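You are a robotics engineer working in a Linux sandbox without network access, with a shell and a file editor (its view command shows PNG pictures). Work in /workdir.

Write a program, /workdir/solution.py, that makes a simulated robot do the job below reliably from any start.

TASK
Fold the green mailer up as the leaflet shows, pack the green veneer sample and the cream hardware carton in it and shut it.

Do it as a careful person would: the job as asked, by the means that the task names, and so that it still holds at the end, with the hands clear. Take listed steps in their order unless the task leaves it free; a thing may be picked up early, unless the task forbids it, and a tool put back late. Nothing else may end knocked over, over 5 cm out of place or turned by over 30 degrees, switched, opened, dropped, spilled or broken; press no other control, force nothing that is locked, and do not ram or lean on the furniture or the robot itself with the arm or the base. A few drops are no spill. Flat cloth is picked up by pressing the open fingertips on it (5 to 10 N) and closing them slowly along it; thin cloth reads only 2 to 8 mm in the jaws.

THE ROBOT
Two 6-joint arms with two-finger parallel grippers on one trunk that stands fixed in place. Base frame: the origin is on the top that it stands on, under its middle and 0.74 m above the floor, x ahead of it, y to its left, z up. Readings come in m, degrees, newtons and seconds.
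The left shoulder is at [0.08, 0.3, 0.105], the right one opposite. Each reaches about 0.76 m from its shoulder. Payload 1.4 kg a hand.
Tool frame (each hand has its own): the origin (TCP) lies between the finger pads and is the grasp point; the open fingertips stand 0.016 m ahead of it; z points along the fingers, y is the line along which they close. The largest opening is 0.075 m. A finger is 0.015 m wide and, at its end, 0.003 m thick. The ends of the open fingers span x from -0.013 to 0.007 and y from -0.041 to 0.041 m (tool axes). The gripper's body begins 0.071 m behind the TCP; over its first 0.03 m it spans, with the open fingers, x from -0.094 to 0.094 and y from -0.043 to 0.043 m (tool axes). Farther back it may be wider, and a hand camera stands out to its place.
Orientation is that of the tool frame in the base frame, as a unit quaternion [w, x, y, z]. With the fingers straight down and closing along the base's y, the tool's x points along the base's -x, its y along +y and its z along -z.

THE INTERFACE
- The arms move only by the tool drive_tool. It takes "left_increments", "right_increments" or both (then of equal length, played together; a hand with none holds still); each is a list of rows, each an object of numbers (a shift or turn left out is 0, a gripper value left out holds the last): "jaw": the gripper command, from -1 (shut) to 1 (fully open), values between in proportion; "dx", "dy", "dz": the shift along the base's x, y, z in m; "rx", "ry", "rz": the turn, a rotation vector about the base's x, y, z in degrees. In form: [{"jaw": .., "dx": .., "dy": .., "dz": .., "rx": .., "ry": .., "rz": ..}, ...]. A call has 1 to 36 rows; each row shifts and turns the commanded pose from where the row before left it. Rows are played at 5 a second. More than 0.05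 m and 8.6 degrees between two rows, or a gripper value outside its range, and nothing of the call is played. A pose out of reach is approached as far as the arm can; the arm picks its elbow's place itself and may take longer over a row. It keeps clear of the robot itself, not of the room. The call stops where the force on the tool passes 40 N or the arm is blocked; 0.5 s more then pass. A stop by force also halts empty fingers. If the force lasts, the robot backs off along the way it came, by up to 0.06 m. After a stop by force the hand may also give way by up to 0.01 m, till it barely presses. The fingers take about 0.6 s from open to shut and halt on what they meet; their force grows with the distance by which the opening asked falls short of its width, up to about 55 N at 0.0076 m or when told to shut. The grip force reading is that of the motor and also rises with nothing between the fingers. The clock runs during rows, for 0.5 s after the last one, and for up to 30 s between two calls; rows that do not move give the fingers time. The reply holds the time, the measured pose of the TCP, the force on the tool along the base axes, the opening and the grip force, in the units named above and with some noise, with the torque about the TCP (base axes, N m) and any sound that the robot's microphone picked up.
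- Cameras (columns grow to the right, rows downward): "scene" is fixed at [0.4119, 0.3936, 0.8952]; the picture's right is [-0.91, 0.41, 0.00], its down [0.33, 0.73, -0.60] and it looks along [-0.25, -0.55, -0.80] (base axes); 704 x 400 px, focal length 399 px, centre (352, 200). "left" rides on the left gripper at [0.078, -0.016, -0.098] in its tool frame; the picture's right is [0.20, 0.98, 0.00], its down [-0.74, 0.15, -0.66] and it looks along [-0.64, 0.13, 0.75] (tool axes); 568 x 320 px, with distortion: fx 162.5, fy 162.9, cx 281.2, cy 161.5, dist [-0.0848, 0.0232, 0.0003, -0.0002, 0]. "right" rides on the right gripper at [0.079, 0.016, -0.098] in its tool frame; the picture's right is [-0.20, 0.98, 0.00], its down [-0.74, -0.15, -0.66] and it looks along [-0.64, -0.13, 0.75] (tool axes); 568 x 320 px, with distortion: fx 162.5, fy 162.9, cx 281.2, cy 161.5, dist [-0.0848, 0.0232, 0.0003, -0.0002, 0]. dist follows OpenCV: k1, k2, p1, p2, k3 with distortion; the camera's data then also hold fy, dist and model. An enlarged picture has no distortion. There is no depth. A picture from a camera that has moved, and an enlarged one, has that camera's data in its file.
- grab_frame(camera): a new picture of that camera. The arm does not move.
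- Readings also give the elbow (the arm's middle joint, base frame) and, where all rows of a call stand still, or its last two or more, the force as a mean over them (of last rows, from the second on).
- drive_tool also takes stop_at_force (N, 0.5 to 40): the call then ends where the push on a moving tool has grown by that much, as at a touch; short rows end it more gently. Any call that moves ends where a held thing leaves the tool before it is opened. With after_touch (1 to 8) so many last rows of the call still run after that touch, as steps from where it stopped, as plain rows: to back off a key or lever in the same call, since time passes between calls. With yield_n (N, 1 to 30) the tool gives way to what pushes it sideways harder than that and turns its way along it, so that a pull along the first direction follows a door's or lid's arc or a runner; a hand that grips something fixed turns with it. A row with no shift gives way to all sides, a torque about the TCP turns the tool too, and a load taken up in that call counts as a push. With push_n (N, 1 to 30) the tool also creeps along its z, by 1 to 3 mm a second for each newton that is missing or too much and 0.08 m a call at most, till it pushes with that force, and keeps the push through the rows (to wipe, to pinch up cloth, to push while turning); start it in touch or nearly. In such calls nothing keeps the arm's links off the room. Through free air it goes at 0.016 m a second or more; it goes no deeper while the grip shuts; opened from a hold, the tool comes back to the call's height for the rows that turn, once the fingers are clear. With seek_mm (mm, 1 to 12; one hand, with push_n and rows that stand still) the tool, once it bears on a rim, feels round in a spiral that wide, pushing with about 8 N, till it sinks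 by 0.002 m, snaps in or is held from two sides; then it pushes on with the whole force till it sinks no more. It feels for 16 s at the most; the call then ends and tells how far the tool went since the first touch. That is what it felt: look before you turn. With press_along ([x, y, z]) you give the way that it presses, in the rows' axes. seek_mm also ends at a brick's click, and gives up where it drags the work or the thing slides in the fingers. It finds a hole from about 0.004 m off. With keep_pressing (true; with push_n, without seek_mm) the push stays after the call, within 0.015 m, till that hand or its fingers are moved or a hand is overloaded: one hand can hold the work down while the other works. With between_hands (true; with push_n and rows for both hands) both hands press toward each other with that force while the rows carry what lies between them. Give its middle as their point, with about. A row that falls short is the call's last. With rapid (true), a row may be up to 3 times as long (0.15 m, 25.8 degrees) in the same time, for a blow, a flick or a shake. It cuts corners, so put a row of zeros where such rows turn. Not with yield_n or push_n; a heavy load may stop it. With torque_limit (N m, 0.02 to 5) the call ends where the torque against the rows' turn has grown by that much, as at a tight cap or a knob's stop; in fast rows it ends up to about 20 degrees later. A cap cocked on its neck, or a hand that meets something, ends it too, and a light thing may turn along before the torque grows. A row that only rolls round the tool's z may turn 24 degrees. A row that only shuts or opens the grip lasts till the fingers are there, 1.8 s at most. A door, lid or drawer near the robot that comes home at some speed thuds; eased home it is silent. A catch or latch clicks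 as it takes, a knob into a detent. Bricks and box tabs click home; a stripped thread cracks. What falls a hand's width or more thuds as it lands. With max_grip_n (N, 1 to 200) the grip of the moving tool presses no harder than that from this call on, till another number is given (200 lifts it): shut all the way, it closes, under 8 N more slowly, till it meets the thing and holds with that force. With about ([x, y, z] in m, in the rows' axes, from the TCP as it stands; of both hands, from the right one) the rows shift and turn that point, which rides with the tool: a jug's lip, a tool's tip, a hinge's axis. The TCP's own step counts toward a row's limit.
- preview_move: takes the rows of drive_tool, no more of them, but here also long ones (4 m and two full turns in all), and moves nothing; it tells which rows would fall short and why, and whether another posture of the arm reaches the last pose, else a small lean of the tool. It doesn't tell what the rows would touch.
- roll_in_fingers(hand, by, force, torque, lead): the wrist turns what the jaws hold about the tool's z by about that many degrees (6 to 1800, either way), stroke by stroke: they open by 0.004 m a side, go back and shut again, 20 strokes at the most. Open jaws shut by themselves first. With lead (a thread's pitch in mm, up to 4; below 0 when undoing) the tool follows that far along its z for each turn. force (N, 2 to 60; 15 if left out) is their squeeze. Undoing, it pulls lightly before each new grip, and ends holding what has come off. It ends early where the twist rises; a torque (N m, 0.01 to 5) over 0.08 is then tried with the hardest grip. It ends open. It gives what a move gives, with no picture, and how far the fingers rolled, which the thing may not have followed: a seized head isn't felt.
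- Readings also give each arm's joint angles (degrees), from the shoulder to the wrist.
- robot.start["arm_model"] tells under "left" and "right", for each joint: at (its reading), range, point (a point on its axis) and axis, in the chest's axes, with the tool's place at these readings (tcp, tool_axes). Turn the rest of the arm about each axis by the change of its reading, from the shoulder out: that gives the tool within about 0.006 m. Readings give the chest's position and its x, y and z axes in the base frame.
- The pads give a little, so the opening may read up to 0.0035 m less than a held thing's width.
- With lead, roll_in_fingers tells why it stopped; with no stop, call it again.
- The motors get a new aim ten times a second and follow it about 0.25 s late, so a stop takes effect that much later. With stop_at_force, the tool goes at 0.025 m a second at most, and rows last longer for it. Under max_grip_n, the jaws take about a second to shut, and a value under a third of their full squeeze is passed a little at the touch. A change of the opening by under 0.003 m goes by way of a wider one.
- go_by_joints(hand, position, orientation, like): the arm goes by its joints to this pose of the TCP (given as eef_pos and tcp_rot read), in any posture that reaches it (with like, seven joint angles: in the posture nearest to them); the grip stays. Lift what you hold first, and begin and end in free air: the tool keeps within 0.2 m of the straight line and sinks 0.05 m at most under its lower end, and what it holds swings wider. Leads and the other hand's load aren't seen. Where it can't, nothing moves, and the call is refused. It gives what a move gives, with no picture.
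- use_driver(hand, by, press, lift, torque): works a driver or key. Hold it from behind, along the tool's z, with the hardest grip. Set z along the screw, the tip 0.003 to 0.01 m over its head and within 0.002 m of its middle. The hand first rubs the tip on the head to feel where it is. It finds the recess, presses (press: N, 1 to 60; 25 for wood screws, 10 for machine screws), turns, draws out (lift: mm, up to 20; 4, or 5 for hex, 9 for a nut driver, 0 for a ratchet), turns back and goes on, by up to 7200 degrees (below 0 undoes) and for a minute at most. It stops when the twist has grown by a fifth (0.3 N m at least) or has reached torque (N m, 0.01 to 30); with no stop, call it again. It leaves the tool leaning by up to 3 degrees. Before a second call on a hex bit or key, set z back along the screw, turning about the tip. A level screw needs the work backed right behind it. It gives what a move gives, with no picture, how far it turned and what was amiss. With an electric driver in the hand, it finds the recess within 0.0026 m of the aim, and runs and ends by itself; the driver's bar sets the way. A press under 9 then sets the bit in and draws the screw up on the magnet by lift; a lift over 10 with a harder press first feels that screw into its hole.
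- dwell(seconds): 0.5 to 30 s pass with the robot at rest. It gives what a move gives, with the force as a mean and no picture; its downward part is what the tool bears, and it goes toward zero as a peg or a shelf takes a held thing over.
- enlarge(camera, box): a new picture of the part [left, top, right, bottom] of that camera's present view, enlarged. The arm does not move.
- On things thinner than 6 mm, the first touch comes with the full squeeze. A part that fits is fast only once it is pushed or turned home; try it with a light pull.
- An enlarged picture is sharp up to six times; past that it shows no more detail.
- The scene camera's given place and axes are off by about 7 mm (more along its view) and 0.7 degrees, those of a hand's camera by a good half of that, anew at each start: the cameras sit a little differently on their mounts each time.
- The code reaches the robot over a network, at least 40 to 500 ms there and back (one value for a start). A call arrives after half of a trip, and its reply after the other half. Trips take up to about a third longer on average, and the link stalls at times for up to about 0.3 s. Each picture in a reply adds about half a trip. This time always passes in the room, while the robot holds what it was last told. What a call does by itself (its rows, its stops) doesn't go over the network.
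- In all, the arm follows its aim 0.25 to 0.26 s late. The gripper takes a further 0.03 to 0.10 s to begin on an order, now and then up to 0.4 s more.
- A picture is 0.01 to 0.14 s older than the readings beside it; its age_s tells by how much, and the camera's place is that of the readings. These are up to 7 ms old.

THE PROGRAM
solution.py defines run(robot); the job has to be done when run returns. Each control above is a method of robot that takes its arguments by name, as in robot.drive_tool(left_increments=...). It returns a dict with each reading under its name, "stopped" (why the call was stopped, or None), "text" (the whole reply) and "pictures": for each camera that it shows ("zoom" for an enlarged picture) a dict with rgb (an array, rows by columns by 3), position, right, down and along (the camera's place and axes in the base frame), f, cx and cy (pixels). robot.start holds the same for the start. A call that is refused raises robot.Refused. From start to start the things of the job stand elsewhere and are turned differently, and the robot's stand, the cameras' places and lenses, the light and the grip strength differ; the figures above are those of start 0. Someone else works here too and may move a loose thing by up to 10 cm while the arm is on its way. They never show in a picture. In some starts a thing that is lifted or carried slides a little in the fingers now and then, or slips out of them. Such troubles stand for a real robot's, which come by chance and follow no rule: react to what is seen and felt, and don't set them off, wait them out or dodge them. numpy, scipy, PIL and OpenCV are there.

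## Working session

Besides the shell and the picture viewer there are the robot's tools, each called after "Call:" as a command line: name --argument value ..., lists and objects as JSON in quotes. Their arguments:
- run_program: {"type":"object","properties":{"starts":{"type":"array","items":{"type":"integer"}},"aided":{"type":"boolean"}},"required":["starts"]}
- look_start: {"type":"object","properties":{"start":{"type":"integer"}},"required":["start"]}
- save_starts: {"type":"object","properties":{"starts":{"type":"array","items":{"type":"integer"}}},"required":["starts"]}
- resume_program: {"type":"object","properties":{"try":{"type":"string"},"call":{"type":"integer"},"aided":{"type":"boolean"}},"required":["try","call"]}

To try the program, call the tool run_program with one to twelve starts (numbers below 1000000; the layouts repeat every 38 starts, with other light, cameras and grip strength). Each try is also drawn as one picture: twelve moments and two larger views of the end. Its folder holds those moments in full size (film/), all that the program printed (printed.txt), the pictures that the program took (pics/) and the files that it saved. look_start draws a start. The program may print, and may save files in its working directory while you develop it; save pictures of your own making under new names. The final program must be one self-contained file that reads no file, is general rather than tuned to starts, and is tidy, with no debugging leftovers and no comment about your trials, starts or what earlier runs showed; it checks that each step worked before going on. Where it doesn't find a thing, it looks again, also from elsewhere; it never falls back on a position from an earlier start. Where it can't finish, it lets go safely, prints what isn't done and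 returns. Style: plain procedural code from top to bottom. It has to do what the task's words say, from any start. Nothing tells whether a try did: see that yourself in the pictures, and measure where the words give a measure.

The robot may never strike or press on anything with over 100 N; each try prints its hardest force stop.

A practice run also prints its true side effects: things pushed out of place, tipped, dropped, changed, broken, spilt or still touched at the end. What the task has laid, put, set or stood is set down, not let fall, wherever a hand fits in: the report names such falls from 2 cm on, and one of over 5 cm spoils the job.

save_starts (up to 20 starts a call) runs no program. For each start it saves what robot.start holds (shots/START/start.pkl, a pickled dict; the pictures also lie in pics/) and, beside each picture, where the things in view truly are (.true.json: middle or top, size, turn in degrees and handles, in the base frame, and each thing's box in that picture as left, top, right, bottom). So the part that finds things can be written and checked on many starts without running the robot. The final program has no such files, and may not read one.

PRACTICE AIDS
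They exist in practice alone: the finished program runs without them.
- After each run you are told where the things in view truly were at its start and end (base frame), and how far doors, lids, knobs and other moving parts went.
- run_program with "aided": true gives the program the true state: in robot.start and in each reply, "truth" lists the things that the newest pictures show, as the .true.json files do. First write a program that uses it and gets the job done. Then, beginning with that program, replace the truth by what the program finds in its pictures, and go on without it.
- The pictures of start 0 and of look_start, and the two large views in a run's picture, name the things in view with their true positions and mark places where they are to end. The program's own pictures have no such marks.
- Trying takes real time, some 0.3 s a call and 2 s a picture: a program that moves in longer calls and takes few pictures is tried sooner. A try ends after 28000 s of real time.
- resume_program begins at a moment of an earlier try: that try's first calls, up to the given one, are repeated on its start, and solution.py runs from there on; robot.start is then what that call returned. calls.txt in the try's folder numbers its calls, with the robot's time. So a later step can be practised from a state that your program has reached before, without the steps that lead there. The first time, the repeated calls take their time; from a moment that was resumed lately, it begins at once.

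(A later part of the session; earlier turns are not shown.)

```bash
cd /workdir && ls && wc -l src/* dev/* && cat src/1_arm.py src/2_box.py
```

```text
dev
lg
mk
mo
pics
rs
runs
shots
solution.py
src
start0
tmp
   174 src/1_arm.py
    90 src/2_box.py
   181 src/3_move.py
   215 src/4_see.py
   133 src/5_folds.py
    60 src/6_steps.py
    20 dev/base0.py
    86 dev/base1.py
    40 dev/base2.py
    14 dev/body.py
     1 dev/cal26.py
    31 dev/e1.py
    38 dev/e10.py
    48 dev/e11.py
    19 dev/e12.py
    17 dev/e2.py
    21 dev/e3.py
    27 dev/e4.py
    20 dev/e5.py
    28 dev/e6.py
    27 dev/e7.py
    30 dev/e8.py
    28 dev/e9.py
    40 dev/h.py
    37 dev/kin.py
    12 dev/lib.py
    36 dev/mock.py
   205 dev/model.py
    20 dev/mont.py
    47 dev/opt.py
     2 dev/res.py
    91 dev/x.py
    27 dev/x1.py
    17 dev/x2.py
    17 dev/x2b.py
    18 dev/x3.py
     9 dev/x4.py
     8 dev/x5.py
  1934 total
"""Fold the green mailer, pack the veneer sample and the hardware carton in it and shut it.

Lengths are in metres and angles in degrees. The mailer's own axes are u (along the front wall),
v (toward the lid) and z; a name that ends in + or - is the panel on that side of u.
"""
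import re
from itertools import product

import cv2
import numpy as np
from scipy.spatial.transform import Rotation

X, Y, Z = np.eye(3)
SIDE = {'left': 1.0, 'right': -1.0}
OTHER = {'left': 'right', 'right': 'left'}
STATE = {}


class Trouble(Exception):
    """A step could not be done."""


# ---------------------------------------------------------------- the arms

JOINT_LOW = np.array([-148, -88, 24, -88, 2, -118.])
JOINT_HIGH = np.array([173, 118, 175, 88, 178, 118.])
MOTOR_GIVE = np.degrees(1 / np.array([80, 80, 80, 10, 10, 10.]))    # degrees per N m
LINK_GIVE = np.array([0.06, 0.06, 0.04, 0.58, 0.7, 0.7])            # the same, unseen by the motors
TIP = np.array([-0.001, 0, 0.015])
OPEN = 0.075
# An arm's errors: six joint offsets, the camera's shift and turn, the foot's shift and tilt.
ERROR_GUESS = np.r_[np.zeros(16), -1.0]
ERROR_SPREAD = np.r_[1.2, 0.8, 0.8, 2.5, 2.5, 2.5, [0.004] * 3, [0.35] * 3, 0.012, 0.004, 0.003, 0.4, 0.6]


def sin(deg):
    return np.sin(np.radians(deg))


def cos(deg):
    return np.cos(np.radians(deg))


def unit(v):
    return v / np.linalg.norm(v, axis=-1, keepdims=True)


def rot(axis, deg):
    K = np.cross(np.eye(3), unit(np.asarray(axis, float)))
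    deg = np.asarray(deg, float)[..., None, None]
    return np.eye(3) + sin(deg) * K + (1 - cos(deg)) * (K @ K)


def turn_of(vector):
    return Rotation.from_rotvec(vector, degrees=True).as_matrix()


def turn_between(R0, R1):
    return Rotation.from_matrix(R1 @ np.swapaxes(R0, -1, -2)).as_rotvec(degrees=True)


def foot_of(hand):
    return np.array([0.06, 0.3 * SIDE[hand], 0.105])


def forward(hand, q):
    """The TCP's place and axes, and each joint's place and axis, for one or many postures."""
    s, q = SIDE[hand], np.moveaxis(np.asarray(q, float), -1, 0)
    swing = rot(Z, -s * q[0])
    pitch = swing @ rot(Y, q[1] + q[2] + q[3] - 180)
    lean = pitch @ rot(X, s * (q[4] - 90))
    R = lean @ rot(Z, s * q[5]) * [-1, 1, -1]
    shoulder = foot_of(hand) + swing @ [0.02, 0, 0]
    elbow = shoulder + swing @ rot(Y, q[1]) @ [0, 0, 0.264]
    wrist = elbow + swing @ rot(Y, q[1] + q[2] - 90) @ [0.245, 0, 0.06]
    knuckle = wrist + pitch @ [0, 0, -0.074]
    places = np.stack([shoulder - swing @ [0.02, 0, 0], shoulder, elbow, wrist, knuckle, knuckle], -2)
    axes = np.stack([-s * swing @ Z, swing @ Y, swing @ Y, swing @ Y, s * pitch @ X, s * lean @ Z], -2)
    return knuckle + R @ [0.044, 0, 0.1663], R, places, axes


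def inverse(hand, p, R):
    """The joint angles for a pose of the TCP; out of reach, the elbow's falls below its range."""
    s = SIDE[hand]
    w = p - R @ [0.044, 0, 0.1663] - foot_of(hand)
    swing = np.arctan2(w[..., 1], w[..., 0])
    M = rot(Z, -np.degrees(swing)) @ R * [-1, 1, -1]
    pitch = np.arctan2(M[..., 0, 2], M[..., 2, 2])
    lean = np.arcsin(np.clip(-M[..., 1, 2], -1, 1))
    roll = np.arctan2(M[..., 1, 0], M[..., 1, 1])
    r = np.hypot(w[..., 0], w[..., 1]) - 0.02 + 0.074 * np.sin(pitch)
    z = w[..., 2] + 0.074 * np.cos(pitch)
    upper, fore = 0.264, np.hypot(0.245, 0.06)
    c = (r * r + z * z - upper ** 2 - fore ** 2) / (2 * upper * fore)
    bend = np.arccos(np.clip(c, -1, 1))
    shoulder = np.arctan2(r, z) - np.arctan2(fore * np.sin(bend), upper + fore * np.cos(bend))
    elbow = bend + np.arctan2(0.06, 0.245)
    return np.degrees(np.stack([-s * swing, shoulder, elbow - np.maximum(c - 1, 0),
                                pitch - shoulder - elbow + np.pi, np.pi / 2 + s * lean, s * roll], -1))


def joint_room(q):
    return np.minimum(q - JOINT_LOW, JOINT_HIGH - q).min(-1)


def joint_torques(places, axes, point, force):
    return (np.cross(point[..., None, :] - places, force[..., None, :]) * axes).sum(-1)


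def sag(hand, q):
    """How far the arm's weight bends each joint beyond its reading."""
    p, R, places, axes = forward(hand, q)
    loads = ((1.4, places[..., 1:3, :].mean(-2)), (1.0, places[..., 2:4, :].mean(-2)),
             (0.45, places[..., 4, :] + 0.04 * SIDE[hand] * axes[..., 4, :]),
             (0.4, p + R @ [-0.044, 0, -0.16]), (0.7, p + R @ [-0.035, 0, -0.09]))
    return LINK_GIVE * sum(joint_torques(places, axes, middle, -9.8 * mass * Z) * (np.arange(6) <= link + 1)
                           for link, (mass, middle) in enumerate(loads))


def true_forward(hand, q):
    """Like forward, from the joints' readings to where the arm really is."""
    error, foot = STATE['error'][hand], foot_of(hand)
    tilt, shift = turn_of([*error[15:], 0]), foot + error[12:15]
    p, R, places, axes = forward(hand, q + error[:6] + sag(hand, q))
    return (p - foot) @ tilt.T + shift, tilt @ R, (places - foot) @ tilt.T + shift, axes @ tilt.T


def true_inverse(hand, p, R):
    error, foot = STATE['error'][hand], foot_of(hand)
    tilt = turn_of([*error[15:], 0])
    q = inverse(hand, (p - foot - error[12:15]) @ tilt + foot, tilt.T @ R) - error[:6]
    return q - sag(hand, q)


def read_pose(hand):
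    w, *xyz = STATE['reading'][hand + '_tcp_rot']
    return np.array(STATE['reading'][hand + '_eef_pos'], float), Rotation.from_quat([*xyz, w]).as_matrix()


def joints(hand):
    return inverse(hand, *read_pose(hand))


def opening(hand):
    return STATE['reading'][hand + '_width']


def with_radii(middles, radii):
    return np.concatenate([middles, np.broadcast_to(np.array(radii)[:, None], middles.shape[:-1] + (1,))], -1)


def tool_balls(hand, p, R, width):
    """Balls (x, y, z, radius) that cover the two fingers (4 each), the gripper's body and its camera."""
    w, s = width / 2 + 0.003, SIDE[hand]
    finger = np.array([[-0.002, w, 0.009, 0.007], [-0.011, w, -0.010, 0.018],
                       [-0.02, w, -0.04, 0.027], [-0.068, w, -0.05, 0.027]])
    tool = np.vstack([finger, finger * [1, -1, 1, 1],
                      [[-0.025, 0, -0.085, 0.048], [-0.06, 0, -0.085, 0.048], [-0.044, 0, -0.13, 0.04],
                       [-0.044, 0, -0.166, 0.045], [0.015, 0, -0.13, 0.02], [0.05, -0.01 * s, -0.122, 0.02],
                       [0.083, -0.016 * s, -0.106, 0.024]]])
    return with_radii(p[..., None, :] + tool[:, :3] @ np.swapaxes(R, -1, -2), tool[:, 3])


def arm_balls(hand, q, width):
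    """Balls that cover the hand (the first 15), the upper arm (6) and the forearm."""
    p, R, places, axes = true_forward(hand, q)
    shoulder, elbow, wrist, knuckle = (places[..., j, :] for j in (1, 2, 3, 4))
    bend = elbow + 0.057 * (wrist - elbow) + 0.231 * np.cross(wrist - elbow, axes[..., 2, :])
    links = [shoulder + (elbow - shoulder) * t for t in np.linspace(0, 1, 6)]
    links += [bend + (wrist - bend) * t for t in np.linspace(0.2, 1, 5)] + [knuckle + 0.065 * SIDE[hand] * axes[..., 4, :]]
    radii = [0.065] + [0.045] * 4 + [0.058] + [0.045] * 5 + [0.048]
    return np.concatenate([tool_balls(hand, p, R, width), with_radii(np.stack(links, -2), radii)], -2)


# ---------------------------------------------------------------- the mailer and what stands round it

CARD = 0.003
POST = np.array([[0, 0, z, 0.05 if z < 0.1 else 0.028] for z in np.arange(0.02, 0.9, 0.03)])


def make_panels():
    """The flat blank: for each panel its parent, a point on its hinge, the hinge's axis and its outline."""
    def strip(u, v0, v1):
        return [(-u, v0), (u, v0), (u, v1), (-u, v1)]
    tuck = [(-82, 227), (82, 227), (82, 260.3), (79.2, 270.8), (71.5, 278.5), (61, 281.3),
            (-61, 281.3), (-71.5, 278.5), (-79.2, 270.8), (-82, 260.3)]
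    ear = [(95.2, 59.6), (143.5, 59.6), (147, 63.2), (147, 99.6), (122, 113.4), (95.2, 115.2)]
    wing = [(87.3, 120.3), (95.6, 121.4), (102, 124), (111, 130), (121, 140.3), (129.5, 152),
            (138, 166.3), (138, 201.8), (87.3, 220.2)]
    table = [('base', None, (0, 0), (1, 0), strip(98.3, -56.5, 56.5)),
             ('front', 'base', (0, -56.5), (-1, 0), strip(95.2, -117.3, -56.5)),
             ('back', 'base', (0, 56.5), (1, 0), strip(95.2, 56.5, 117.5)),
             ('lid', 'back', (0, 117.5), (1, 0), strip(87.3, 117.5, 227)),
             ('tuck', 'lid', (0, 227), (1, 0), tuck)]
    for s, tag in ((1, '+'), (-1, '-')):
        for name, parent, outline in (
                ('outer', 'base', [(98.3, -57.6), (159.7, -57.6), (159.7, 57.6), (98.3, 57.6)]),
                ('top', 'outer' + tag, [(159.7, -53.6), (166.2, -53.6), (166.2, 53.6), (159.7, 53.6)]),
                ('inner', 'top' + tag, [(166.2, -53.3), (224.8, -50.6), (224.8, 50.6), (166.2, 53.3)]),
                ('front ear', 'front', [(u, -v) for u, v in ear[::-1]]),
                ('back ear', 'back', ear), ('wing', 'lid', wing)):
            hinge = min(u for u, v in outline)
            table.append((name + tag, parent, (s * hinge, 0), (0, -s), [(s * u, v) for u, v in outline][::s]))
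    panels = {}
    for name, parent, hinge, axis, outline in table:
        outline = np.array(outline) / 1000
        normals = unit(np.roll(outline, -1, 0) - outline) @ [[0, -1], [1, 0]]
        panels[name] = dict(parent=parent, hinge=np.array([*hinge, 1.5]) / 1000, axis=np.array([*axis, 0.]),
                            outline=outline, normals=normals, limits=(normals * outline).sum(1))
    return panels


PANELS = make_panels()
NAMES = list(PANELS)
FLAT = dict({name: 0.0 for name in NAMES[1:]}, x=0.0, y=0.0, yaw=0.0)


def panel_frames(box):
    """Where each panel is: the turn and shift from the flat blank's axes to the base frame."""
    frames = {'base': (rot(Z, box['yaw']), np.array([box['x'], box['y'], 0]))}
    for name in NAMES[1:]:
        panel = PANELS[name]
        R, t = frames[panel['parent']]
        turn = rot(panel['axis'], box[name])
        frames[name] = (R @ turn, t + R @ (panel['hinge'] - turn @ panel['hinge']))
    return frames


def beyond_outline(name, points):
    return (points[..., :2] @ PANELS[name]['normals'].T - PANELS[name]['limits']).max(-1)


def card_distance(frames, points, names=NAMES):
    distance = np.inf
    for name in names:
        flat = (points - frames[name][1]) @ frames[name][0]
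        distance = np.minimum(distance, np.hypot(np.maximum(beyond_outline(name, flat), 0), flat[..., 2] - CARD / 2))
    return distance - CARD / 2


def ball_gap(balls, others):
    """The least gap between each set of balls and the others."""
    c, o = balls[..., :3], others[:, :3]
    squares = (c * c).sum(-1)[..., None] - 2 * c @ o.T + (o * o).sum(-1)
    return (np.sqrt(np.maximum(squares, 0)) - balls[..., 3:] - others[:, 3]).min((-1, -2), initial=1)


def arm_room(hand, q, width, box=None, other=None):
    """The least gap between the arm and itself, the post, the things, and if given the mailer and the other arm."""
    balls = arm_balls(hand, q, width)
    c, r = balls[..., :3], balls[..., 3]
    own = np.linalg.norm(c[..., :15, None, :] - c[..., None, 15:20, :], axis=-1)
    foot = [[*foot_of(hand)[:2], 0.03, 0.045]]
    gaps = [(own - r[..., :15, None] - r[..., None, 15:20]).min((-1, -2)) + 0.01,
            ball_gap(balls[..., :15, :], np.array(foot)),
            ball_gap(np.delete(balls, 15, -2), np.vstack([POST, STATE['obstacles']])),
            (c[..., 2] - r)[..., 10:].min(-1)]
    if box is not None:
        gaps += [np.delete(card_distance(panel_frames(box), c) - r, 15, -1).min(-1), (c[..., 2] - r).min(-1) - 0.012]
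    if other is not None:
        gaps.append(ball_gap(balls, other) - 0.005)
    return np.min(gaps, 0)
```

```bash
cd /workdir && cat src/3_move.py src/5_folds.py src/6_steps.py
```

```text
# ---------------------------------------------------------------- moving

def tool_axes(along, camera_side):
    """The tool's axes from the way its fingers point and the side that its camera is on."""
    z = unit(np.asarray(along, float))
    x = unit(camera_side - z * (z @ camera_side))
    return np.column_stack([x, np.cross(z, x), z])


def leaning(to_u, to_v, camera):
    """The axes of a tool that points down, its camera at that heading, with its body leant over."""
    return turn_of([-to_v, to_u, 0]) @ tool_axes(-Z, rot(Z, camera)[:, 0])


def step(point, R, width, finger=0, force=(0, 0, 0), pace=0.03):
    """A waypoint with the fingertips' middle, or the tip of finger 1 or -1, at the point, pressing with the force."""
    at = TIP + finger * width / 2 * Y
    return dict(p=np.asarray(point, float) - R @ at, R=R, width=width, at=at, force=np.asarray(force, float), pace=pace)


def backed_off(way, distance, direction=None):
    """The waypoint drawn back along the fingers, or moved in the given direction, without its force."""
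    direction = -way['R'][:, 2] if direction is None else direction
    return dict(way, p=way['p'] + distance * direction, force=np.zeros(3))


def placed(ways, R, t):
    return [dict(way, p=t + R @ way['p'], R=R @ way['R'], force=R @ way['force']) for way in ways]


def on_box(ways, box):
    return placed(ways, rot(Z, box['yaw']), np.array([box['x'], box['y'], 0]))


def mirrored(ways, side):
    """The waypoints for the mailer's + side, turned into those for the given side."""
    M = np.array([side, 1, 1.])
    return [dict(way, p=way['p'] * M, R=M[:, None] * way['R'] * [1, side, 1], at=way['at'] * [1, side, 1],
                 force=way['force'] * M) for way in ways]


def between(a, b, share):
    way = {key: a[key] + (b[key] - a[key]) * share for key in ('p', 'width', 'at', 'force', 'pace')}
    return dict(way, R=turn_of(turn_between(a['R'], b['R']) * share) @ a['R'])


def postures(hand, ways):
    """The joint commands for the waypoints: the soft joints are aimed past them to make the force."""
    p, R, at, force = (np.array([way[key] for way in ways]) for key in ('p', 'R', 'at', 'force'))
    q = true_inverse(hand, p, R)
    places, axes = true_forward(hand, q)[2:]
    torques = joint_torques(places, axes, p + np.einsum('nij,nj->ni', R, at), force)
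    return q + (MOTOR_GIVE + LINK_GIVE) * torques


def take_pose(hand):
    """Take the pose where the hand stands as the one last commanded."""
    STATE['command'][hand] = joints(hand)
    p, R = true_forward(hand, joints(hand))[:2]
    STATE['way'][hand] = step(p + R @ TIP, R, opening(hand))


def settle(hand):
    """Command the hand's pose outright, so that the next shifts start from a known pose."""
    p, R = forward(hand, STATE['command'][hand])[:2]
    x, y, z, w = Rotation.from_matrix(R).as_quat()
    STATE['reading'] = STATE['robot'].go_by_joints(hand=hand, position=p.tolist(), orientation=[w, x, y, z],
                                                   like=np.insert(STATE['command'][hand], 2, 0).tolist())


def rows_for(hand, q, widths):
    p, R = forward(hand, np.vstack([STATE['command'][hand], q]))[:2]
    numbers = np.c_[np.diff(p, axis=0), turn_between(R[:-1], R[1:]), np.clip(np.array(widths) / OPEN * 2 - 1, -1, 1)]
    return [dict(zip(('dx', 'dy', 'dz', 'rx', 'ry', 'rz', 'jaw'), row)) for row in numbers.tolist()]


def play(tracks, **options):
    """Send each hand's postures and openings, one a row. Card that gives way in the jaws does not end the move."""
    for hand, (q, widths) in tracks.items():
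        if joint_room(q[-1]) < 0 or joint_room(q).min() < min(0, joint_room(STATE['command'][hand])) - 0.5:
            raise Trouble('the %s arm cannot reach a pose' % hand)
    done, count = 0, len(q)
    while done < count:
        rows = {hand + '_increments': rows_for(hand, q[done:done + 36], widths[done:done + 36]) for hand, (q, widths) in tracks.items()}
        reply = STATE['reading'] = STATE['robot'].drive_tool(**rows, **options)
        STATE['clicks'] += reply['text'].count('click')
        gave_way = re.search(r'row (\d+).*held thing left', reply['stopped'] or '')
        if reply['stopped'] and not gave_way or 'out of reach' in reply['text']:
            for hand in tracks:
                take_pose(hand)
            raise Trouble('a move was cut short (%s)' % (reply['stopped'] or 'out of reach'))
        done = min(count, done + (int(gave_way[1]) if gave_way else 36))
        for hand, (q, widths) in tracks.items():
            STATE['command'][hand] = q[done - 1]
        if gave_way:
            for hand in SIDE:
                settle(hand)


def move_hands(paths, rest=0, **options):
    """Take the hands through their waypoints together, on straight lines."""
    fine = {hand: [STATE['way'][hand]] for hand in paths}
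    for goals in zip(*paths.values()):
        legs = [(hand, fine[hand][-1], goal) for hand, goal in zip(paths, goals)]
        count = max(max(np.linalg.norm(b['p'] - a['p']), np.linalg.norm(turn_between(a['R'], b['R'])) / 250,
                        abs(b['width'] - a['width'])) / b['pace'] + np.linalg.norm(b['force'] - a['force']) / 5
                    for _, a, b in legs)
        for hand, a, b in legs:
            fine[hand] += [between(a, b, share) for share in np.linspace(0, 1, int(count + 0.99) + 1)[1:-1]] + [b]
    fine = {hand: ways[1:] + ways[-1:] * rest for hand, ways in fine.items()}
    play({hand: (postures(hand, ways), [way['width'] for way in ways]) for hand, ways in fine.items()}, **options)
    for hand, ways in fine.items():
        STATE['way'][hand] = ways[-1]


def move(hand, ways, rest=0, **options):
    move_hands({hand: ways}, rest, **options)


def route(hand, goal, width):
    """Postures that lead through free air to the goal, or None."""
    start, other = STATE['command'][hand], arm_balls(OTHER[hand], joints(OTHER[hand]), OPEN)

    def room(q):
        return arm_room(hand, q, width, STATE['box'], other)
    first, last = np.minimum(room(np.array([start, goal])) - 0.002, 0.02)

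    def free(q):
        away = [abs(q - end).max(-1) * 0.0006 for end in (start, goal)]
        return (room(q) > np.minimum(0.02, np.minimum(first + away[0], last + away[1]))).all(0)
    if free(np.linspace(start, goal, 50)):
        return [start, goal]
    rng = np.random.default_rng(0)
    for spread in (10, 15, 20, 25, 30, 40, 50):
        ends = np.linspace(start, goal, 9)[rng.integers(0, 4, (150, 2)) + [0, 5]]
        bends = np.clip(ends + spread * (rng.normal(size=(150, 1, 6)) + 0.5 * rng.normal(size=ends.shape)),
                        JOINT_LOW + 4, JOINT_HIGH - 4)
        tries = np.concatenate([0 * bends[:, :1] + start, bends, 0 * bends[:, :1] + goal], 1)
        for count in (2, 7):
            tries = tries[free(np.linspace(tries[:, :-1], tries[:, 1:], count)).all(1)]
        for corners in tries[np.argsort(abs(np.diff(tries, axis=1)).max(2).sum(1))]:
            if free(np.linspace(corners[:-1], corners[1:], 40)).all():
                return list(corners)
    return None


def travel(hand, way):
    """Go through free air to the waypoint."""
    corners = route(hand, postures(hand, [way])[0], max(way['width'], opening(hand)))
    if corners is None:
        raise Trouble('the %s arm finds no free way' % hand)
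    q = np.vstack([np.linspace(a, b, 100) for a, b in zip(corners, corners[1:])])
    p, R = forward(hand, q)[:2]
    effort = np.max([np.linalg.norm(np.diff(p, axis=0), axis=1) / 0.04, abs(np.diff(q, axis=0)).max(1) / 9,
                     np.linalg.norm(turn_between(R[:-1], R[1:]), axis=1) / 8], 0)
    effort = np.r_[0, np.cumsum(effort)]
    marks = np.linspace(0, effort[-1], int(effort[-1]) + 2)[1:]
    q = np.column_stack([np.interp(marks, effort, column) for column in q.T])
    play({hand: (q, [STATE['way'][hand]['width']] * (len(q) // 3) + [way['width']] * (len(q) - len(q) // 3))})
    STATE['way'][hand] = way


def visit(hand, ways, **options):
    travel(hand, ways[0])
    move(hand, ways[1:], **options)


def let_go(hand):
    """Open the fingers a little and draw them back."""
    take_pose(hand)
    way = dict(STATE['way'][hand], width=min(OPEN, opening(hand) + 0.02))
    for distance in (0.07, 0.04, 0.02, 0):
        away = backed_off(way, distance, unit(Z - 2 * way['R'][:, 2]))
        if joint_room(postures(hand, [away])[0]) > 0:
            return move(hand, [way, way, away])


def pause(seconds):
    STATE['reading'] = STATE['robot'].dwell(seconds=seconds)


# ---------------------------------------------------------------- the hands' paths, in the mailer's axes

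def tipped(out, camera_side, angle):
    return tool_axes(out * sin(angle) - Z * cos(angle), camera_side)


def pinch_lift_path(hinge, out, reach, camera_side, top):
    """One finger presses beside the hinge, the other nips the flap's edge, and the hand tips over and back."""
    def axes(angle):
        return tipped(out, camera_side, angle)
    outer, wide = np.sign(axes(0)[:, 1] @ out), min(OPEN, reach + 0.014)
    beside = hinge + out * (reach + 0.005)
    heel = beside - wide * out + CARD * Z
    ways = [step(beside + 0.06 * Z, axes(-6), wide, outer),
            step(beside + 0.008 * Z, axes(-6), wide, outer, pace=0.02),
            step(beside, axes(-6), wide, outer, -4 * Z, pace=0.004),
            step((beside + heel) / 2, axes(-3.5), wide, 0, -16 * Z)]
    for share in (0.25, 0.5, 0.75, 1, 1):
        width = wide - share * 0.005
        way = step(heel + out * width / 2 * (1 - 0.6 * share) - 0.001 * Z, axes(share - 3.5), width, -0.6 * share * outer, -18 * Z)
        ways.append(dict(way, width=wide - 0.016 * share))
    for angle, press in [(a, 18) for a in np.r_[0, np.linspace(4, top, int(top / 7.4) + 1)]] + [(top, 6), (12, 5)]:
        way = step(heel + 0.003 * sin(angle) * Z, axes(angle), wide - 0.005 - 0.003 * sin(angle), -outer, -press * Z, 0.016)
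        ways.append(dict(way, width=wide - 0.022))
    return ways + [step(heel + 0.004 * Z, axes(5), OPEN, -outer), step(heel + 0.07 * Z, axes(0), OPEN, -outer)]


def grip(u, v, heading, side, width=0):
    """The fingertips either side of the flat card at (u, v), pointing along the heading, the camera to one side."""
    along = rot(Z, heading)[:, 0]
    return step([u, v, CARD / 2], tool_axes(along, side * np.cross(Z, along)), width, pace=0.02)


def on_panel(way, name, box, **changes):
    return placed([way], *panel_frames(dict(box, **changes))[name])[0]


def press_path():
    """Shut fingers come down on the bottom, from over the front wall's + end."""
    press = step([0.03, -0.025, CARD + 0.002], on_panel(grip(0, 0, 112, -1), 'front', FLAT, front=65)['R'], 0, 0, -16 * Z, 0.01)
    return [dict(backed_off(press, 0.08), pace=0.03), dict(backed_off(press, 0.018, Z), pace=0.02), backed_off(press, 0.002, Z), press, press]


def front_hold(wall=90, lift=0, width=0, press=0):
    """The grip on the front wall's + half."""
    way = backed_off(on_panel(grip(0.04, -0.08, 125, -1, width), 'front', FLAT, front=wall), lift, Z)
    return dict(way, force=-press * Z, at=(PANELS['front']['hinge'] + 0.04 * X - way['p']) @ way['R'])


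def sweep(tips, first, last, force):
    """Shut fingers go behind a + flap and push it round through the tips (u, v, z, flap's angle), leaning as they go."""
    tips, first, last = np.array(tips, float), np.array(first), np.array(last)
    ways = [step(tip[:3] / 1000, leaning(*first + (last - first) * tip[3] / tips[-1, 3]), 0, 0,
                 force * (tip[3] > 0) * np.array([-sin(tip[3]), -np.sign(tips[0, 1]) * cos(tip[3]), 0]), 0.02) for tip in tips]
    return [backed_off(ways[0], 0.04)] + ways + [ways[-1], backed_off(ways[4], 0), backed_off(ways[3], 0.012, X), backed_off(ways[3], 0.06)]


def ear_path(wall):
    if wall == 'front':
        return sweep([(128, -79, 38, 0), (131, -65, 38, 0), (131, -47, 38, 30), (121, -30, 38, 60), (103, -21, 38, 90),
                      (87, -20, 38, 120)], (17, 9, 7), (38, -17, -3), 1.5)
    return sweep([(128, 98, 16, 0), (131, 82, 16, 0), (132, 58, 24, 30), (124, 40, 30, 60), (103, 31, 35, 90),
                  (82, 32, 36, 120)], (41, 6, -112), (56, -22, -129), 1.5)


def wing_path():
    """A first stroke at the + wing's edge breaks its crease; the second, nearer the hinge, folds it right over."""
    first = [under_flap((150, 84, 120), 45), under_flap((126, 78, 110), 45)] + [under_flap((124, 24, 110), 45, (-1, -3, 0))] * 2
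    return first + [under_flap((155, 35, 120), 45)] + sweep(
        [(140, 84, 120, 0), (112, 80, 118, 0), (111, 35, 118, 25), (101, 22, 118, 65), (84, 22, 118, 95),
         (63, 32, 118, 130), (48, 52, 118, 165)], (45, 0, -175), (42, -28, -150), 3)[1:]


def ear_hold(name, wall, ear=85, width=0, press=0):
    """The grip on the front or back wall's + ear."""
    way = grip(0.124, 0.09, -147, 1, width) if name == 'back' else grip(0.124, -0.088, 107, 1, width)
    way = on_panel(way, name + ' ear+', FLAT, **{name: wall, name + ' ear+': ear})
    return dict(way, force=-press * Z, at=(PANELS[name]['hinge'] + 0.09 * X - way['p']) @ way['R'])


def under_flap(tip, lean, push=(0, 0, 0)):
    return step(np.array(tip) / 1000, leaning(lean, 0, -175), 0, 0, push, 0.02)


def span(first, second, lean, push=(0, 0, 0), pace=0.015):
    """The fingertips at two points (in mm), the first one pushing, with the hand leant away from its camera."""
    first, second = np.array([first, second]) / 1000
    y = unit(first - second)
    return step(first, rot(y, lean) @ tool_axes(y * y[2] - Z, np.cross(Z, y)), np.linalg.norm(first - second), 1, push, pace)


def side_path():
    return [under_flap((245, -32, 70), 35), under_flap((242, -32, 20), 35), under_flap((202, -32, 20), 37), under_flap((190, -25, 42), 45),
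            under_flap((163, -15, 68), 48, (-0.7, 0, 0.7)), under_flap((134, -8, 82), 45, (-1.2, 0, 0.5)),
            span((107, -6, 88), (112, -72, 60), 38, (-2, 0, 0)),
            span((81, -6, 84), (86, -62, 52), 33, (-2, 0, -4)),
            span((72, -6, 72), (82, -61, 44), 28, (-1.5, 0, -4.5)),
            span((71, -6, 59), (84, -61, 37), 22, (-1.5, 0, -4.5)),
            span((71, -12, 58), (100, -68, 36), 16, (-1.5, 0, -4.5)),
            span((71, -20, 58), (120, -52, 32), -5, (-1.5, 0, -4.5)),
            span((71, -24, 57), (103, -24, 37), -20, (-1, 0, -4.5)),
            span((69, -24, 45), (101, -24, 32), -20, (0, 0, -4)),
            span((71, -18, 28), (102, -18, 22), -18, (0, 0, -3)),
            span((72, -12, 14), (102, -12, 11), -15, (0, 0, -3)),
            span((72, -12, 14), (101, -12, 11), -15),
            step([0.095, -0.012, 0.011], leaning(2, -15, -90), 0, pace=0.012)]


def seat_path():
    """The jaws right the front wall and slide down it, till a finger's side presses the + double wall home."""
    def astride(wall, height, width, press=0):
        way = on_panel(grip(0.038, -0.055 - height, 145, -1, width), 'front', FLAT, front=wall)
        return dict(way, force=-press * Z, at=([0.08, -0.05, 0.06] - way['p']) @ way['R'])
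    return [backed_off(astride(86, 0.048, 0.03), 0.06), astride(86, 0.048, 0.03)] + [astride(86, 0.046, 0.004)] * 2 + [
        astride(95, 0.046, 0.004), astride(95, 0.044, 0.004, 5)] + [astride(95, 0.037, 0.004, 22)] * 3 + [
        astride(88, 0.042, 0.03), astride(88, 0.05, 0.03)]


def tuck_paths():
    """One hand backs the mailer. The other bends the tuck flap over the front wall, draws it up, pushes it in and shuts the lid."""
    pusher, backer = [], []
    for v, z, lean, push_v, push_z in (
            (100, 235, 0, 0, 0), (95, 208, 0, 0, 0), (50, 210, 0, -1, -0.7), (0, 200, -3, -1, -1), (-52, 166, -6, -0.7, -1),
            (-84, 114, -12, 0, -1.5), (-91, 70, -16, 0, -3), (-88, 49, -22, 1.5, -3),
            (-77, 38, -28, 2.8, -2), (-69, 38, -28, 3.3, 0), (-68, 60, -28, 3.3, 0), (-66, 88, -28, 3.3, 0), (-45, 90, -28, 3.5, 0),
            (-46, 68, -28, 3.5, -2), (-72, 74, -28, 0, 0), (-68, 125, -20, 0, 0),
            (-34, 125, -20, 0, 0), (-38, 95, -20, 0, -4), (-42, 64, -20, 0, -8), (-42, 66, -20, 0, 0), (-42, 120, -20, 0, 0)):
        out = 35 + max(0, z - 120) / 5
        pusher.append(step(np.array([5, v, z]) / 1000, rot(X, -lean) @ leaning(out, 0, 0), 0, 0, (0, push_v, push_z), 0.015))
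        backer.append(step([0, 0.065, 0.045], leaning(12, 0, 0), 0, 0, -max(push_v - 1, 0) * Y))
    return pusher, backer


# ---------------------------------------------------------------- the steps

def hand_room(ways, box, names):
    """The least gap between a hand, fingertips aside, and the named panels."""
    hand = 'left'
    return min((card_distance(panel_frames(box), balls[:, :3], names) - balls[:, 3]).min()
               for balls in (tool_balls(hand, way['p'], way['R'], way['width']) for way in ways))


def slide(poses):
    """Press on the mailer's bottom and slide it through the poses, as far as one stroke goes."""
    box, best = STATE['box'], (-1, None, None)
    raised = [name for name in NAMES if sum(box.get(n, 0) for n in ancestors(name)) > 10]
    for turn in range(0, 360, 15):
        press = step(CARD * Z, tool_axes(-Z, rot(Z, turn)[:, 0]), OPEN, force=-8 * Z, pace=0.025)
        ways = [on_box([press], pose)[0] for pose in poses]
        if raised and hand_room(ways[:1], box, raised) < 0.006:
            continue
        for hand in SIDE:
            q = postures(hand, [backed_off(way, 0.04) for way in ways])
            room = np.minimum.accumulate(np.minimum(joint_room(q) - 4, 1000 * arm_room(hand, q, OPEN) - 5))
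            count = (room > 0).sum()
            if count and count + min(room[count - 1], 20) / 40 > best[0]:
                best = (count + min(room[count - 1], 20) / 40, hand, ways[:count])
    _, hand, ways = best
    if hand is None:
        raise Trouble('no hand reaches the mailer')
    visit(hand, [backed_off(ways[0], 0.04), backed_off(ways[0], 0.008), dict(ways[0], pace=0.004)] + ways
          + [ways[-1], backed_off(ways[-1], 0), backed_off(ways[-1], 0.04)])
    STATE['box'] = dict(box, **{key: poses[len(ways) - 1][key] for key in ('x', 'y', 'yaw')})
    return hand, len(ways)


def poses_through(*places):
    rows = [np.array(places[:1], float)]
    for a, b in zip(np.array(places, float), np.array(places[1:], float)):
        rows.append(np.linspace(a, b, 2 + int(max(np.linalg.norm((b - a)[:2]) / 0.02, abs(b - a)[2] / 6)))[1:])
    return [dict(x=x, y=y, yaw=yaw) for x, y, yaw in np.vstack(rows)]


def carry(poses):
    """Take the mailer by its front wall and slide it through the poses, as far as one stroke goes."""
    box, best = STATE['box'], (0, None, None)
    for hand, side, lean, wall in product(SIDE, (1, -1), (-25, 0, 25), (70, 90, 105)):
        hold = on_panel(grip(0, -0.078, 90 + lean, side), 'front', FLAT, front=wall)
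        ways = [on_box([hold], pose)[0] for pose in poses]
        q = np.array([postures(hand, [backed_off(way, distance) for way in ways]) for distance in (0, 0.06)])
        room = np.minimum.accumulate(np.minimum(joint_room(q) - 3, 1000 * arm_room(hand, q, OPEN) - 8).min(0))
        count = (room > 0).sum()
        if count and count + min(room[count - 1], 20) / 40 > best[0]:
            best = (count + min(room[count - 1], 20) / 40, hand, ways[:count])
    _, hand, ways = best
    if hand is None:
        raise Trouble('no hand reaches the front wall')
    first, last = dict(ways[0], width=OPEN), dict(ways[-1], width=OPEN)
    visit(hand, [backed_off(first, 0.06), first] + ways[:1] * 4 + ways + [last, last, backed_off(last, 0.06)], max_grip_n=200)
    STATE['box'] = dict(box, **poses[len(ways) - 1])
    return hand, len(ways)
```

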